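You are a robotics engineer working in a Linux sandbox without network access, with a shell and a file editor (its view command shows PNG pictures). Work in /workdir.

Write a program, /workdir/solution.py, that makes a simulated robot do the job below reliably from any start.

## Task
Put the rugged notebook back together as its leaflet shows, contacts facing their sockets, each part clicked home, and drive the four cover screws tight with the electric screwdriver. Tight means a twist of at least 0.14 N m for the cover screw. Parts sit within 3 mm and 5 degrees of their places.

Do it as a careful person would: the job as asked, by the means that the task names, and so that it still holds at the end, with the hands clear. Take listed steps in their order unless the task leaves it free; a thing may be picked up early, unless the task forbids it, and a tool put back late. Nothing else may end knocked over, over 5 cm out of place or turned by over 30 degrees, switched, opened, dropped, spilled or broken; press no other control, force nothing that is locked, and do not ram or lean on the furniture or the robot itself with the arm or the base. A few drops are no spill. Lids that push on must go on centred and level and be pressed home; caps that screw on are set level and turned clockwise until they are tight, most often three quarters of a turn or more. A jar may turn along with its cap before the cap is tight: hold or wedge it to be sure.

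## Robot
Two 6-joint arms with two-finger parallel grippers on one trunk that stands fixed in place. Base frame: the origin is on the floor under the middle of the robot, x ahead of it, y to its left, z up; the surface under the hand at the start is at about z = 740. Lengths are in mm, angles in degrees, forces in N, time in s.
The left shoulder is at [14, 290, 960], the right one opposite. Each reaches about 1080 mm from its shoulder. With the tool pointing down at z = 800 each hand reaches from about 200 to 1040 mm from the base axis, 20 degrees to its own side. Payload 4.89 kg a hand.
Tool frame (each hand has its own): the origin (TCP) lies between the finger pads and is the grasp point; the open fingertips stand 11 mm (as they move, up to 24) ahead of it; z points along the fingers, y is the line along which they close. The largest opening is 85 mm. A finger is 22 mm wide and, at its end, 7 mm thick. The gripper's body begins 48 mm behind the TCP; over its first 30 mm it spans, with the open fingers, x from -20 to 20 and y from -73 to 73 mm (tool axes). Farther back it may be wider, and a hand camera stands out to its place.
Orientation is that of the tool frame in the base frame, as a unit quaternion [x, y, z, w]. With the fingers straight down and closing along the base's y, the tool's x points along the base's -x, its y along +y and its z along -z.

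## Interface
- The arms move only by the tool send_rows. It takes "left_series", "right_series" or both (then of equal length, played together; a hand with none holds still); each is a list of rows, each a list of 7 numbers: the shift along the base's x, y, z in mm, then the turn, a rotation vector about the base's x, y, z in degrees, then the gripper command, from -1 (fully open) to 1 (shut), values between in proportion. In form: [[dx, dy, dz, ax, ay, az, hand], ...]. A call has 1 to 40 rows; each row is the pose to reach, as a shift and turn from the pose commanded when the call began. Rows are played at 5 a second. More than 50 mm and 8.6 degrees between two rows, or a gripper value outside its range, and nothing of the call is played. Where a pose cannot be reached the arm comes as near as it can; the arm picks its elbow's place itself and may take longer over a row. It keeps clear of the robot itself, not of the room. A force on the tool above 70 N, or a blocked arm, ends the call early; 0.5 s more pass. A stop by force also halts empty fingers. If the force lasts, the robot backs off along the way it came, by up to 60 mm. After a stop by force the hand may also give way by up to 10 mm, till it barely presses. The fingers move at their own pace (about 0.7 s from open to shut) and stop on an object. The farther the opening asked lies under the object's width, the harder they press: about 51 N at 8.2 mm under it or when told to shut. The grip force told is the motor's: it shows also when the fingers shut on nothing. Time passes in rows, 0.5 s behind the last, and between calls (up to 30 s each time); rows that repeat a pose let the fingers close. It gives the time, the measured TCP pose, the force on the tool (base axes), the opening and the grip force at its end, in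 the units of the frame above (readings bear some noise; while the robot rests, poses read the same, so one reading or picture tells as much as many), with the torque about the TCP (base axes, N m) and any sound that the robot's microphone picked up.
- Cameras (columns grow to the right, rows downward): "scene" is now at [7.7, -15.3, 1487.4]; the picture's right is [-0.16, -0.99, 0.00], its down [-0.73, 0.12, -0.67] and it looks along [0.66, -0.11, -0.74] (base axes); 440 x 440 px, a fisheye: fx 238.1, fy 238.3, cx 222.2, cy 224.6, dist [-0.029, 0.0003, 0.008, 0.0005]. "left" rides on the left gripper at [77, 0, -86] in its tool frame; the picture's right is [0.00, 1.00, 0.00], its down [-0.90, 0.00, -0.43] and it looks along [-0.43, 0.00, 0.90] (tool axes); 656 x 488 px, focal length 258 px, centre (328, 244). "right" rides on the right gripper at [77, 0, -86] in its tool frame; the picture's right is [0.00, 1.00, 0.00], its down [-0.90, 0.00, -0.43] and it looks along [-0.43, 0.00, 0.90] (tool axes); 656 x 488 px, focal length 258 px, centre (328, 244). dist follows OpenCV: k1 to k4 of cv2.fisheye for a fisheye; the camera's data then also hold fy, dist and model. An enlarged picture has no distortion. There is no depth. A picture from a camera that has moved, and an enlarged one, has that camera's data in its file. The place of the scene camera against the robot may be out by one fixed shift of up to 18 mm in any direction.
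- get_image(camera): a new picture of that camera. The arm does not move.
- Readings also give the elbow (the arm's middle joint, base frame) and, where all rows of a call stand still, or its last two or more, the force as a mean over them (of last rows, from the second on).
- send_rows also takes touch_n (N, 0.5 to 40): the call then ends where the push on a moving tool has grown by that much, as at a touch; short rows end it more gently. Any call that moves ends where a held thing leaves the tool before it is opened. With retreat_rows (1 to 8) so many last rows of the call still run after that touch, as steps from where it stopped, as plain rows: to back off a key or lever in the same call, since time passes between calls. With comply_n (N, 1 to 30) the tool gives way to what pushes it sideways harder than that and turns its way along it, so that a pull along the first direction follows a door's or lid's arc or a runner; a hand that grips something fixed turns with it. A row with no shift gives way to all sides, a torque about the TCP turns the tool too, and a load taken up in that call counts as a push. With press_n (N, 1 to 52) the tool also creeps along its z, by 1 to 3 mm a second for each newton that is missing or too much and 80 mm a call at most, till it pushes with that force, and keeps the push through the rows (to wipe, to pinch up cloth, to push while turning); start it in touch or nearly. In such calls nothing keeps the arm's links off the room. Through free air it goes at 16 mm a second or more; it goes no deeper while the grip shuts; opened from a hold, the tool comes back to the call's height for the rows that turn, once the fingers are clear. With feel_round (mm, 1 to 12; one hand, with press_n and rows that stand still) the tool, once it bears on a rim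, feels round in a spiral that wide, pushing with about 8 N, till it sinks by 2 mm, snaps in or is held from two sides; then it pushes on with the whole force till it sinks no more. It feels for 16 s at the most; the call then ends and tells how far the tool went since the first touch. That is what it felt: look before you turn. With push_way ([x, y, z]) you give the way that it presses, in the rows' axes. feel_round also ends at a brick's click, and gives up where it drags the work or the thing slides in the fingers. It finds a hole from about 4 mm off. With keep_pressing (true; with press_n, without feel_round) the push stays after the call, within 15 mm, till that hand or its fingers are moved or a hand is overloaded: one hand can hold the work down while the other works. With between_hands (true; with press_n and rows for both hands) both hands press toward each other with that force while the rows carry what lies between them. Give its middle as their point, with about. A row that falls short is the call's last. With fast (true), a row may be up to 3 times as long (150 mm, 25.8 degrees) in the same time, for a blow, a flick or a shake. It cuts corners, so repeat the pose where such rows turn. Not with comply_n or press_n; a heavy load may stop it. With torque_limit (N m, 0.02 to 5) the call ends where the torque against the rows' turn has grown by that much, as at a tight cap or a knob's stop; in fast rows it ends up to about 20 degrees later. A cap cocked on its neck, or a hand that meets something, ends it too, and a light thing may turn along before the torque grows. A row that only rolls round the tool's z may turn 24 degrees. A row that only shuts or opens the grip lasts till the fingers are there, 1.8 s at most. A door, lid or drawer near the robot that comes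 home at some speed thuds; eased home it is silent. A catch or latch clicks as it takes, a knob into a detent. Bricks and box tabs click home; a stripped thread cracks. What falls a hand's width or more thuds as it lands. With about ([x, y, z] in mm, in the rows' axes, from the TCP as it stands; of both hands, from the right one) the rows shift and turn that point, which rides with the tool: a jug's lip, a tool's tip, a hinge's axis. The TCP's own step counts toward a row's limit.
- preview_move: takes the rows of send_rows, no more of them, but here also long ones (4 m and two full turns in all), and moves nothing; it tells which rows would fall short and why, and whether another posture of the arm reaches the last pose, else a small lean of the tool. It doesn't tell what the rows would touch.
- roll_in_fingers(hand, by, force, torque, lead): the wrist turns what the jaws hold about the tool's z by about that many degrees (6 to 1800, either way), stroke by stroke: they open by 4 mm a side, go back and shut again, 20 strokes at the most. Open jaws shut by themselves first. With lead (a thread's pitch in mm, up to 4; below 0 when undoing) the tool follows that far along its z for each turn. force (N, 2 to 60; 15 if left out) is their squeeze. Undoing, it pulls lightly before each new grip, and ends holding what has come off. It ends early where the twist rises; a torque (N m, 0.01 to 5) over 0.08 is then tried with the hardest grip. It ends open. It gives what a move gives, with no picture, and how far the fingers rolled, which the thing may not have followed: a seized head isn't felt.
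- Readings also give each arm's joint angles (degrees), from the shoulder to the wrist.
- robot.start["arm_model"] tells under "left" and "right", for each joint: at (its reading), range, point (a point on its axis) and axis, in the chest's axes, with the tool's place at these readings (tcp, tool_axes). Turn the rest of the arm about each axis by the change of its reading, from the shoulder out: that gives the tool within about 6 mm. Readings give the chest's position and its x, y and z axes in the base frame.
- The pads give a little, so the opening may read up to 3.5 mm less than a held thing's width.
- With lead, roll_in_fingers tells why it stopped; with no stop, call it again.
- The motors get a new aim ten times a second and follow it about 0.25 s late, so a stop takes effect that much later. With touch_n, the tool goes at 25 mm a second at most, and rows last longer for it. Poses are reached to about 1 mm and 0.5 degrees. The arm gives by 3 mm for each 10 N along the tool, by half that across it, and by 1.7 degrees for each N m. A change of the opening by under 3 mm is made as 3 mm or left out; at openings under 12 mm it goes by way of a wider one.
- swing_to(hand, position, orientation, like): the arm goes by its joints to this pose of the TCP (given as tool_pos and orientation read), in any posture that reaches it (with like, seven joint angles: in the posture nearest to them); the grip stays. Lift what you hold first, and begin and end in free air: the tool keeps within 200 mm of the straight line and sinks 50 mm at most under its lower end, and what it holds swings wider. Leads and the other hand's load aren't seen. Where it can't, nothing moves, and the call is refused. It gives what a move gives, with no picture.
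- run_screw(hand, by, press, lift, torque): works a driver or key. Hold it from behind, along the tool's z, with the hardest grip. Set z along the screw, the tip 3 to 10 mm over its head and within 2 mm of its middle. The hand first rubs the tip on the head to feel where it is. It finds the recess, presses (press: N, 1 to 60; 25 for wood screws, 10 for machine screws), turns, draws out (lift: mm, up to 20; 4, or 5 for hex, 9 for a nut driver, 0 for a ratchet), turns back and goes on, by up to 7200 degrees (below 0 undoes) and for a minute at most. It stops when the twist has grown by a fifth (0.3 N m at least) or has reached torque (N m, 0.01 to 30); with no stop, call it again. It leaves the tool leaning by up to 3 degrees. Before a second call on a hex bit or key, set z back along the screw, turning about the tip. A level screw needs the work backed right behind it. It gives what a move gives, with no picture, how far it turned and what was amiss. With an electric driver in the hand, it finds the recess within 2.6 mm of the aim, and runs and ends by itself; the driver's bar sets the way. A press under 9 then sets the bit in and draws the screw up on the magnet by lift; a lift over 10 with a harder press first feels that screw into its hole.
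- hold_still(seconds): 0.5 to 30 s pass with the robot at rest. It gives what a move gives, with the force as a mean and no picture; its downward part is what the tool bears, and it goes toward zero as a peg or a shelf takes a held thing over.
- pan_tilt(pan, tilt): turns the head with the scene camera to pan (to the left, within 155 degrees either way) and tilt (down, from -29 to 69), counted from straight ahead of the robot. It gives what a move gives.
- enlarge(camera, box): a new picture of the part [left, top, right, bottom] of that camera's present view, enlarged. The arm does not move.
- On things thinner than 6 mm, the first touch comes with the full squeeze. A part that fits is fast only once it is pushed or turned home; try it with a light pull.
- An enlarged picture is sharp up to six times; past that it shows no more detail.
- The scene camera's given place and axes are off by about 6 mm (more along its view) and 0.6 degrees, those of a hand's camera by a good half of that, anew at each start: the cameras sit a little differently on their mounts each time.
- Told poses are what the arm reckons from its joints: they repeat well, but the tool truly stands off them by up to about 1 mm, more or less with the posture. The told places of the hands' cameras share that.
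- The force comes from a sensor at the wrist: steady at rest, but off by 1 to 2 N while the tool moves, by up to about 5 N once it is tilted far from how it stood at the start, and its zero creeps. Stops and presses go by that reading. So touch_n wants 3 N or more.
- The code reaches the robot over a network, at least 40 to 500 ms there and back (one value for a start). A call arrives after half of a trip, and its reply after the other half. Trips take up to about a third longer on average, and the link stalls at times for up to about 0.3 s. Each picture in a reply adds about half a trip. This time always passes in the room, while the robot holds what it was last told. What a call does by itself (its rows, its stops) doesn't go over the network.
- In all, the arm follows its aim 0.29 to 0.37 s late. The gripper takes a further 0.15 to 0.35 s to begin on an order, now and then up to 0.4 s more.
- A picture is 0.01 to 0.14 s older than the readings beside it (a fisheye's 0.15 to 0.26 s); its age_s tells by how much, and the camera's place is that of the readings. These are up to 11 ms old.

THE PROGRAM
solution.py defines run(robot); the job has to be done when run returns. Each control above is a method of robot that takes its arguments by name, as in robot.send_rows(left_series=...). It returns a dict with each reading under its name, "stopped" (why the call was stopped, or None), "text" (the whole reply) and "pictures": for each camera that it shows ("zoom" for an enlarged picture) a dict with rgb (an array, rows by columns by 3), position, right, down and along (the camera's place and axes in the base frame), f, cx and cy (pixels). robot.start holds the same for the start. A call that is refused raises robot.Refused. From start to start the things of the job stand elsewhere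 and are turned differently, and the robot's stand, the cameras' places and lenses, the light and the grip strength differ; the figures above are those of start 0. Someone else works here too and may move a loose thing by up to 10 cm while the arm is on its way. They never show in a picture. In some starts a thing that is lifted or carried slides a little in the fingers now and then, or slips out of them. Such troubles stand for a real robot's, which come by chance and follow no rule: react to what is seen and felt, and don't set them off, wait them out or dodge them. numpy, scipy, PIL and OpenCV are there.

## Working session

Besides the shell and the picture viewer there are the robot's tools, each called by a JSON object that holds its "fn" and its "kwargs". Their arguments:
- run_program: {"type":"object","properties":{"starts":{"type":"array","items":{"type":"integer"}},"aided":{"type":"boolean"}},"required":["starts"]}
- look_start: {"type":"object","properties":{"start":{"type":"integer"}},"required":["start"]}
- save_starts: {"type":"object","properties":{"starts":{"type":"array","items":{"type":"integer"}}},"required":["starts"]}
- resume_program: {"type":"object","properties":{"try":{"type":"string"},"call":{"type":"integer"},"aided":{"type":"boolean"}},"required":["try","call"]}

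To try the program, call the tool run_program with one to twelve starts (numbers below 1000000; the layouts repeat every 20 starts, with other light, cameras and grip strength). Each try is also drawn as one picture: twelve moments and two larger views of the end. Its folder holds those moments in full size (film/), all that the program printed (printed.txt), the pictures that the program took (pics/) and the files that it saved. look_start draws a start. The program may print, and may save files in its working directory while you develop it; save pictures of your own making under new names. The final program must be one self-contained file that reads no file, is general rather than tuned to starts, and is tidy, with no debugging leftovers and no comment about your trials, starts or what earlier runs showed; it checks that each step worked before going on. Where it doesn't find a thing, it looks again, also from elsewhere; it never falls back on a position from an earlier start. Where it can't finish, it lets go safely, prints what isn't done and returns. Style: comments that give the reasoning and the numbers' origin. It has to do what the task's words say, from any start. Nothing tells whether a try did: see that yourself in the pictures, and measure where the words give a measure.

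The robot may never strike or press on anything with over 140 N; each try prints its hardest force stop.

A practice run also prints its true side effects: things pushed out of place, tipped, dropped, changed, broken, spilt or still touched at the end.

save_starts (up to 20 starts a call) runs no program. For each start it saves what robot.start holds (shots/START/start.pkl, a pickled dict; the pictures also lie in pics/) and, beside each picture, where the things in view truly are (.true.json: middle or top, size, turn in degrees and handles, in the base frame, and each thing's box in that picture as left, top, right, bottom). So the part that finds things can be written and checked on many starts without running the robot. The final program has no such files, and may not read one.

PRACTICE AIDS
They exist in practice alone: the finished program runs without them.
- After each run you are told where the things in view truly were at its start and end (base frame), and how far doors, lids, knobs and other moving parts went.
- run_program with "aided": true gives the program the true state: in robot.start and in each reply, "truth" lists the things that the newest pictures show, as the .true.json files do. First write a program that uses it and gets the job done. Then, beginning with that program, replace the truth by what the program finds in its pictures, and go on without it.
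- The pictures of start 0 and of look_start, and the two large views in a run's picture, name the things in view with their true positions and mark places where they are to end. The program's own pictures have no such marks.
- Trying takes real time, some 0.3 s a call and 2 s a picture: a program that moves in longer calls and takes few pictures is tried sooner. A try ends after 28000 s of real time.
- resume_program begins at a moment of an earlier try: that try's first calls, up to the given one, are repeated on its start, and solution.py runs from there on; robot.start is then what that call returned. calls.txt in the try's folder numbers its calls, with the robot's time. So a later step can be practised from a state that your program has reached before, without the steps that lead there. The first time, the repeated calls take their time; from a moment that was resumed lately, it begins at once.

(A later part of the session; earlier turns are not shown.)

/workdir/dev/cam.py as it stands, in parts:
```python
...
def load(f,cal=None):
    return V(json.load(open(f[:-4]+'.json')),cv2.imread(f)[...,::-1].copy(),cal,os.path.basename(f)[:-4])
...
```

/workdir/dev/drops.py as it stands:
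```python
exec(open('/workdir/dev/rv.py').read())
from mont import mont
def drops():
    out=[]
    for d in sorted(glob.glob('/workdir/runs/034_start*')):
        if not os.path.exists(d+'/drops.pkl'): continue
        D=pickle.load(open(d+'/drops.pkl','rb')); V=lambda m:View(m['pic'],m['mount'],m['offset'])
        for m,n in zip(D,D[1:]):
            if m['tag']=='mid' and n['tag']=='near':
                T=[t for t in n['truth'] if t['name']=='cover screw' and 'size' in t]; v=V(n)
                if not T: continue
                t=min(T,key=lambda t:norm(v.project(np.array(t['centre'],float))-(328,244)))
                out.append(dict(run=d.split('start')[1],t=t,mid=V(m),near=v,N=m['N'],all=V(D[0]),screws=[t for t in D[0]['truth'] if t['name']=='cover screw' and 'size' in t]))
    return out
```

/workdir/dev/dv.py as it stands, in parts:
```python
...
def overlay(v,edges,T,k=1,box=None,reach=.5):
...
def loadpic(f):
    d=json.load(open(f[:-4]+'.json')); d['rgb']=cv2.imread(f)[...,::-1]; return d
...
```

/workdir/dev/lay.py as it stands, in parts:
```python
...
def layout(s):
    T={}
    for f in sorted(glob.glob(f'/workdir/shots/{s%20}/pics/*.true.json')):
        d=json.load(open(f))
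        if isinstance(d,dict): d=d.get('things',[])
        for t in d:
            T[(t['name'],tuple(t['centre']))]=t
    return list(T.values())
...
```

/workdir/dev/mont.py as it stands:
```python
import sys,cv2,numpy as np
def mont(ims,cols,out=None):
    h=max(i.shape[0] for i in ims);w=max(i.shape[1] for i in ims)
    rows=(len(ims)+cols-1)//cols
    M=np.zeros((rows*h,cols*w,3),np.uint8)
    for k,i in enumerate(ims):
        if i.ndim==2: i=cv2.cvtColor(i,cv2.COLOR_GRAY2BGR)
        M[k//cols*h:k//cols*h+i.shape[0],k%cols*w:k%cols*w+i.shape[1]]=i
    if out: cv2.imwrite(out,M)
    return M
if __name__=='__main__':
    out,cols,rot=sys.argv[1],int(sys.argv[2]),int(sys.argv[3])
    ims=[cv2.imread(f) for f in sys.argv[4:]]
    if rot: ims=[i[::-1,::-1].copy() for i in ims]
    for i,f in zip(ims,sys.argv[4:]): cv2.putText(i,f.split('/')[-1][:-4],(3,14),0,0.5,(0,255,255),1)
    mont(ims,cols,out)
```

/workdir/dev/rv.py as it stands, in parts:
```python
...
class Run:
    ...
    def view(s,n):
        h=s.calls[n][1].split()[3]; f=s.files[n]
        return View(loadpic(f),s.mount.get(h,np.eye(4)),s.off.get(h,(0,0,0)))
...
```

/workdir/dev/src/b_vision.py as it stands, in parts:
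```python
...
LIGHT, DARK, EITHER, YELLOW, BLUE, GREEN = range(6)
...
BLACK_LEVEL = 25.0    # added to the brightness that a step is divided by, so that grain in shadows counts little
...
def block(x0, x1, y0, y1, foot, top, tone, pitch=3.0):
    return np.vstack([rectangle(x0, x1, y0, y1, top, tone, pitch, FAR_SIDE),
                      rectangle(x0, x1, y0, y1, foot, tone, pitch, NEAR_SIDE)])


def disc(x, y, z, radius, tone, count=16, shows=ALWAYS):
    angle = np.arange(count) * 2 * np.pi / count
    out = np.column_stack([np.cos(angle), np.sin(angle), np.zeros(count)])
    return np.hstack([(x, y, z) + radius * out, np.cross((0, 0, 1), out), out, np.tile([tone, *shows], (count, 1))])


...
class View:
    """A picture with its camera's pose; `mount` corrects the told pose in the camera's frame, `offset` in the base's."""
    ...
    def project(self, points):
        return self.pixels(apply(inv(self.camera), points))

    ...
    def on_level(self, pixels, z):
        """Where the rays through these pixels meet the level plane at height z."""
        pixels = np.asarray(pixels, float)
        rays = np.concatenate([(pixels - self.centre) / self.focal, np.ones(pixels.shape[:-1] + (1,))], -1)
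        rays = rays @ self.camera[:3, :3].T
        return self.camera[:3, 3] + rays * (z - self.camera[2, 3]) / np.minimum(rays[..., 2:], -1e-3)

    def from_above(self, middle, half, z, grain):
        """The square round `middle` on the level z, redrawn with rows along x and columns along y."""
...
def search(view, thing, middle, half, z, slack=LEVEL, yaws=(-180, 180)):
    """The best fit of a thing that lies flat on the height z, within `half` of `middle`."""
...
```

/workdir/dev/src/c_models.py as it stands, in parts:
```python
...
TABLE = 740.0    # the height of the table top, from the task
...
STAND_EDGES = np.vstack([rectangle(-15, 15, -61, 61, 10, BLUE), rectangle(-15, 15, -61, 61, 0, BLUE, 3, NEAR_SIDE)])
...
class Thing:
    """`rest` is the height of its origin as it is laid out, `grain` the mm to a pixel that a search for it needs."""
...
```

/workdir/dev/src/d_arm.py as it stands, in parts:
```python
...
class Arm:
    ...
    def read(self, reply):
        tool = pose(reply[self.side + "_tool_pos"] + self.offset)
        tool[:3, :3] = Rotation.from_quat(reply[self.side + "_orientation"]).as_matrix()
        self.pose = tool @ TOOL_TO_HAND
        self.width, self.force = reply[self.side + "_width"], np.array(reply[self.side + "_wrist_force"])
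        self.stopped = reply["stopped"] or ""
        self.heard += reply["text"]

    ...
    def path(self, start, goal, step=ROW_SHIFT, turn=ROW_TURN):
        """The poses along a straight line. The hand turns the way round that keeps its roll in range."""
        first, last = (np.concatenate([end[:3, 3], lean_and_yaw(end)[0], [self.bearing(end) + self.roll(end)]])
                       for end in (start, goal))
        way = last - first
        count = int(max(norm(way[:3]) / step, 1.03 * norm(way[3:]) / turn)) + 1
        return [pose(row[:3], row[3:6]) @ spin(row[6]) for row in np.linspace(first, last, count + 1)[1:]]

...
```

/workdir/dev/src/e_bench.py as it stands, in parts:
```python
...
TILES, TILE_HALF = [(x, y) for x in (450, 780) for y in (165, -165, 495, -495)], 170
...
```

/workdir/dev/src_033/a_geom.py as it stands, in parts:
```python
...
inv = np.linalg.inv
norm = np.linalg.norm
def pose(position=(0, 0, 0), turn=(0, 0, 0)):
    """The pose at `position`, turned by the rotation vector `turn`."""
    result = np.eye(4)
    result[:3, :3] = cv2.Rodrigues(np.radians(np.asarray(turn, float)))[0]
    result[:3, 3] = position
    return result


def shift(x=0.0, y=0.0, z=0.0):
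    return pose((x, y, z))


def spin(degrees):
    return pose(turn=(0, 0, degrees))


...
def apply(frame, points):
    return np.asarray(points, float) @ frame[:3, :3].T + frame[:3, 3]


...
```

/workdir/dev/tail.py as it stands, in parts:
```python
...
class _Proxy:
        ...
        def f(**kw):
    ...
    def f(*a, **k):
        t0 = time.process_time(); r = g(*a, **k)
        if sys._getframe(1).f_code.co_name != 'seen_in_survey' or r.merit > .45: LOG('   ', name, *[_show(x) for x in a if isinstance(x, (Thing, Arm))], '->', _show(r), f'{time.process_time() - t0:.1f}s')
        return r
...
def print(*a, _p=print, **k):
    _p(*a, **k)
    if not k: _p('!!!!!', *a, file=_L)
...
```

View /tmp/m.png

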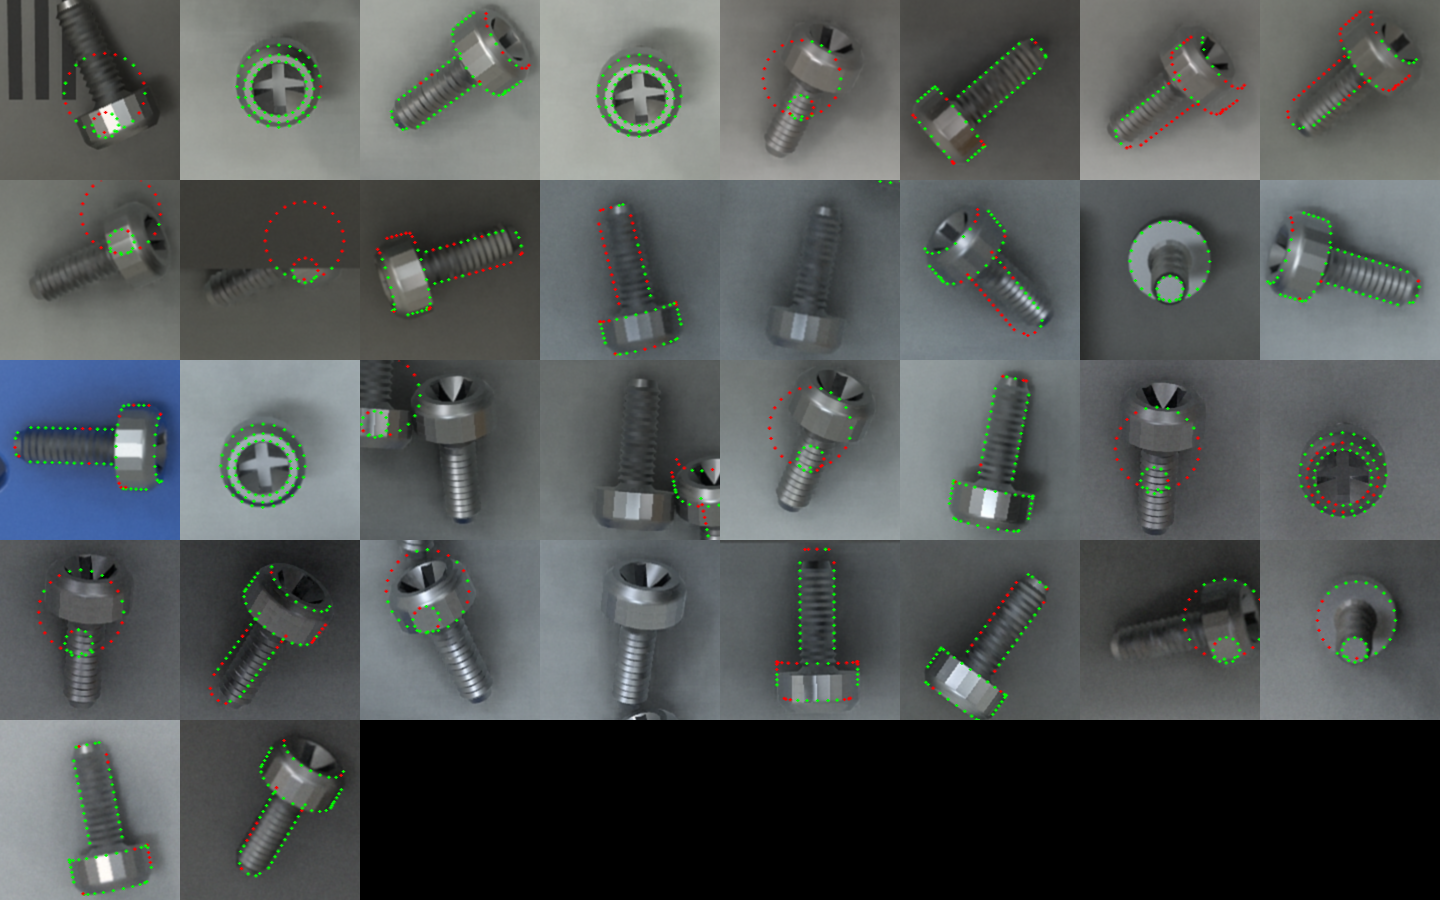

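```bash
cd /workdir; cat > /tmp/t1.py <<'EOF'
exec(open('/workdir/dev/drops.py').read())
LY=shift(13.0,0,1.6)@pose(turn=(0,-76.6,0)); UP=np.eye(4); HD=shift(z=16)@pose(turn=(180,0,0))
SOL=[np.vstack([disc(0,0,z,r,0)[:,:3] for z,r in rings]) for rings in (((0,1.4),(1,2),(12,2)),((12,4.5),(15,4.5),(16,3.7)))]
def sil(view,middle,half,z,grain,sig,a0,out=None):
    drawn,seen,ground=view.from_above(middle,half+20,z+4,grain)
    grey=np.log(drawn.mean(2)+BLACK_LEVEL); B=lambda im,s:cv2.GaussianBlur(im,(0,0),s/grain)
    d=B(np.abs(grey-B(grey,sig)),.4); busy=np.float32(seen*d/(d+a0*np.median(d[seen])))
    eye=view.camera[:3,3]-(middle[0],middle[1],z+4); n=round(20/grain); res=[]
    for name,P in [('up',UP),('hd',HD)]+[('ly',spin(y)@LY) for y in range(0,360,10)]:
        m=np.zeros((2*n+1,2*n+1),np.float32)
        for s in SOL:
            p=apply(P,s)-(0,0,4); f=eye[:2]+(p[:,:2]-eye[:2])*eye[2]/(eye[2]-p[:,2:])
            cv2.fillConvexPoly(m,cv2.convexHull(np.round(f[:,::-1]/grain+n).astype(np.int32)),1)
        ring=cv2.dilate(m,cv2.getStructuringElement(2,(2*round(4/grain)+1,)*2))-cv2.dilate(m,cv2.getStructuringElement(2,(2*round(1/grain)+1,)*2))
        sc=cv2.matchTemplate(busy,m-ring*m.sum()/ring.sum(),cv2.TM_CCORR)/np.sqrt(m.sum()*90/grain**2)
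        _,b,_,(c,r)=cv2.minMaxLoc(sc); res.append((b,name,pose((*ground[r+n,c+n],z))@P))
    if out is not None: out.append(busy)
    return sorted(res,key=lambda r:-r[0])
if __name__=='__main__':
  ims=[]
  for o in drops():
    t=o['t']; c=np.array(t['centre'],float); z=740 if c[2]<750 else 750 if c[2]<760 else 780
    row=[]
    for v,half,g in ((o['mid'],90,.35),(o['near'],6,.15)):
        mid=v.on_level((328,244),z) if half>50 else c; out=[]
        R=sil(v,mid,half,z,g,.8,3,out); b,name,P=R[0]; cc=apply(P,(0,0,8))
        row.append(f"{name} {b:.2f} d{min(norm(cc[:2]-s['centre'][:2]) for s in o['screws']):4.1f}")
    print(o['run'].rjust(2),str(t['tilt']).rjust(3),z,' | '.join(row))
    p=v.project(c).astype(int); e=np.vstack([disc(0,0,12,4.5,2),disc(0,0,16,3.7,2),disc(0,0,0,1.5,2,6)])
    ims.append(cv2.resize(overlay(v,e,P,1,(p[0]-90,p[1]-90,p[0]+90,p[1]+90)),(150,150)))
  mont(ims,9,'/tmp/m.png')
EOF
time python3 /tmp/t1.py
```

```text
 0  77 780 hd 0.58 d96.7 | ly 0.35 d 3.2
 0   0 740 ly 0.55 d44.0 | up 0.50 d 2.2
 0  77 740 up 0.63 d55.8 | ly 0.44 d 1.9
 0   0 740 ly 0.56 d136.1 | up 0.45 d 0.8
12  77 740 ly 0.62 d68.3 | ly 0.45 d 1.6
12  76 740 up 0.59 d94.9 | ly 0.47 d 1.0
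12  77 740 ly 0.55 d66.1 | ly 0.41 d 1.8
14  76 740 ly 0.52 d68.3 | ly 0.45 d 0.7
14  77 740 ly 0.54 d57.8 | ly 0.45 d 1.0
14  76 740 ly 0.59 d47.4 | ly 0.38 d 0.6
14  76 780 ly 0.57 d25.2 | ly 0.55 d 1.3
16  76 740 ly 0.50 d75.5 | ly 0.43 d 0.6
16  76 740 hd 0.48 d38.8 | ly 0.38 d 0.8
16  77 740 ly 0.48 d 0.9 | ly 0.47 d 0.9
 2 180 780 ly 0.53 d78.6 | up 0.48 d 3.0
 2  77 740 up 0.54 d73.2 | ly 0.46 d 0.5
 2  76 750 hd 0.46 d48.1 | ly 0.46 d 1.5
 2   0 740 up 0.48 d 0.7 | up 0.51 d 1.2
 4  77 740 up 0.57 d68.7 | ly 0.43 d 0.6
 4  76 740 ly 0.55 d45.3 | ly 0.38 d 6.2
 4  76 740 ly 0.55 d58.9 | ly 0.51 d 0.2
 4  76 740 up 0.53 d86.5 | ly 0.45 d 1.4
 5  77 740 ly 0.54 d 1.6 | ly 0.48 d 2.2
 5   0 740 ly 0.48 d 0.7 | up 0.42 d 1.3
 5  77 740 ly 0.58 d90.1 | ly 0.48 d 1.0
 5  76 740 ly 0.52 d 1.8 | ly 0.44 d 1.6
 7  77 740 ly 0.55 d44.7 | ly 0.44 d 1.0
 7  76 740 up 0.54 d53.7 | ly 0.43 d 0.9
 7  77 740 up 0.61 d34.6 | ly 0.46 d 0.7
 7  77 780 ly 0.60 d60.0 | ly 0.53 d 1.1
 9  76 740 ly 0.53 d135.8 | ly 0.44 d 1.1
 9 180 740 ly 0.48 d46.9 | up 0.41 d 3.4
 9  77 740 ly 0.47 d 1.3 | ly 0.41 d 1.5
 9  77 780 ly 0.56 d56.2 | ly 0.53 d 1.0
real	0m24.540s
user	0m24.269s
sys	0m0.479s
```

View /tmp/m.png

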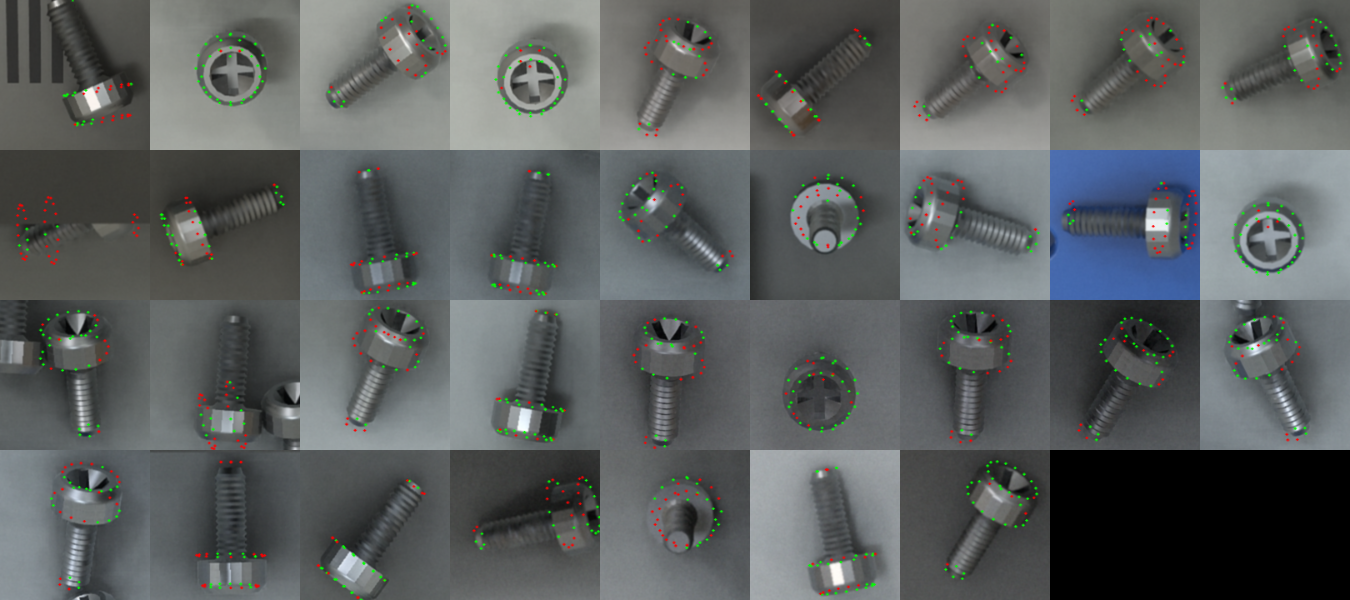

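```bash
cd /workdir; cp /tmp/t1.py dev/sil.py; for s in 0 2 4 5 7 9 12 14 16; do echo == $s $(grep -c . runs/034_start$s/log.txt); grep "^\[\]\|^\[{\|Traceback\|Error" runs/034_start$s/log.txt | cut -c1-200; done; cat > /tmp/t1.py <<'EOF'
exec(open('/workdir/dev/drops.py').read())
ims=[]
for s in (0,2,4,5,7,9,12,14,16):
    fs=sorted(glob.glob(f'/workdir/runs/034_start{s}/film/*'))
    f=f'/workdir/runs/034_start{s}/driver.pkl'
    if os.path.exists(f):
        D=pickle.load(open(f,'rb')); im=np.hstack([D[0]['tiles'][k]['rgb'][...,::-1] for k in (1,5)])
        print(s,[(t['name'],t['centre'],t.get('tilt')) for t in D[0]['truth'] if 'driver' in t['name'] or 'block' in t['name']])
    else: continue
    im=cv2.resize(im,(520,260)); cv2.putText(im,str(s),(3,14),0,.5,(0,255,255)); ims.append(im)
mont(ims,3,'/tmp/m.png')
EOF
python3 /tmp/t1.py
```

```text
== 0 224
[]
== 2 230
[]
== 4 227
[]
== 5 274
[]
== 7 221
[]
== 9 537
== 12 530
== 14 565
== 16 223
[]
0 []
2 []
4 []
5 [('foam block', [653.0, 372.0, 749.0], 0)]
7 []
16 []
```

View /tmp/m.png

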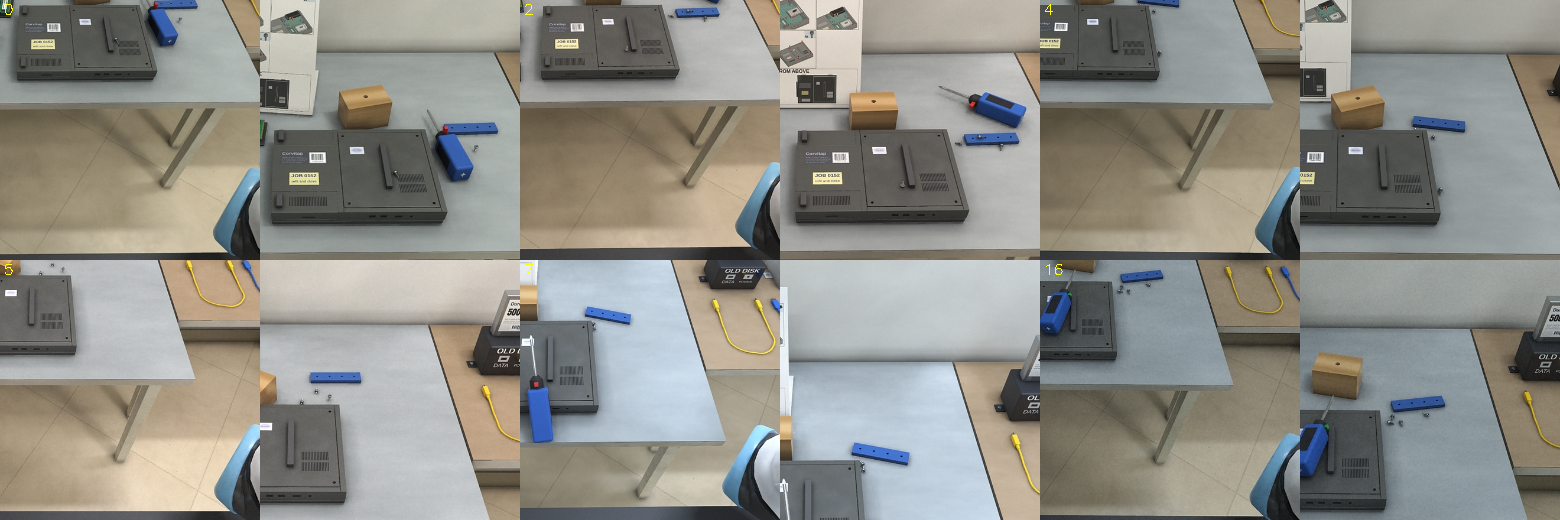

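```bash
cd /workdir; cat > /tmp/t1.py <<'EOF'
exec(open('/workdir/dev/drops.py').read())
import lay
S2=Thing('stand2',block(-15,15,-61,61,0,10,BLUE),TABLE,2); S1=Thing('stand',STAND_EDGES,TABLE,2)
done=set()
for d in sorted(glob.glob('/workdir/runs/03[134]_start*'))[::-1]:
    name=os.path.basename(d); s=int(name.split('start')[1])
    if s in done: continue
    try: r=Run(name); tiles=[loadpic(r.files[n]) for n in range(5,13)]
    except Exception as e: continue
    done.add(s); off=r.st['plain']['scene_offset']
    m=re.search(r'search screw stand[^>]*-> Fit\((\S+) (\S+) .* s(0\.[89]|1\.)',open(d+'/log.txt').read().split('seen_in_survey screw stand')[-1])
    tr=[t['centre'] for t in lay.layout(s) if t['name']=='blue screw stand'] or ([[float(m[1]),float(m[2])]] if m else [])
    if not tr: continue
    row=[]
    for th in (S1,S2):
        F=[search(View(p,offset=off),th,t,TILE_HALF,TABLE) for p,t in zip(tiles,TILES)]
        ok=[f.merit for f in F if norm(f.position[:2]-tr[0][:2])<20]; loc=lambda f:apply(inv(r.N),f.position)
        bad=[f.merit for f in F if norm(f.position[:2]-tr[0][:2])>=20 and -260<loc(f)[0]<275 and -400<loc(f)[1]<590]
        row.append(f'true {max(ok+[0]):.2f} false {max(bad+[0]):.2f}')
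    print(s,*row,sep='  |  ')
EOF
time python3 /tmp/t1.py
```

```text
9  |  true 0.67 false 0.53  |  true 0.52 false 0.48
7  |  true 0.69 false 0.52  |  true 0.76 false 0.43
5  |  true 0.94 false 0.41  |  true 0.90 false 0.49
4  |  true 0.90 false 0.43  |  true 0.89 false 0.51
2  |  true 0.69 false 0.48  |  true 0.86 false 0.41
16  |  true 0.80 false 0.41  |  true 0.83 false 0.50
14  |  true 0.77 false 0.37  |  true 0.89 false 0.42
12  |  true 0.86 false 0.37  |  true 0.83 false 0.47
11  |  true 0.00 false 0.61  |  true 0.48 false 0.42
0  |  true 0.85 false 0.46  |  true 0.83 false 0.43
6  |  true 0.63 false 0.42  |  true 0.83 false 0.47
43  |  true 0.61 false 0.59  |  true 0.52 false 0.43
23  |  true 0.91 false 0.61  |  true 0.98 false 0.47
19  |  true 0.92 false 0.43  |  true 0.90 false 0.47
17  |  true 0.90 false 0.58  |  true 0.90 false 0.42
15  |  true 0.92 false 0.54  |  true 0.93 false 0.47
13  |  true 0.63 false 0.58  |  true 0.45 false 0.41
10  |  true 0.87 false 0.54  |  true 0.85 false 0.49
1  |  true 0.64 false 0.40  |  true 0.50 false 0.42
3  |  true 0.54 false 0.88  |  true 0.00 false 0.84
18  |  true 0.61 false 0.52  |  true 0.76 false 0.41
real	0m56.667s
user	0m56.078s
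sys	0m0.539s
```

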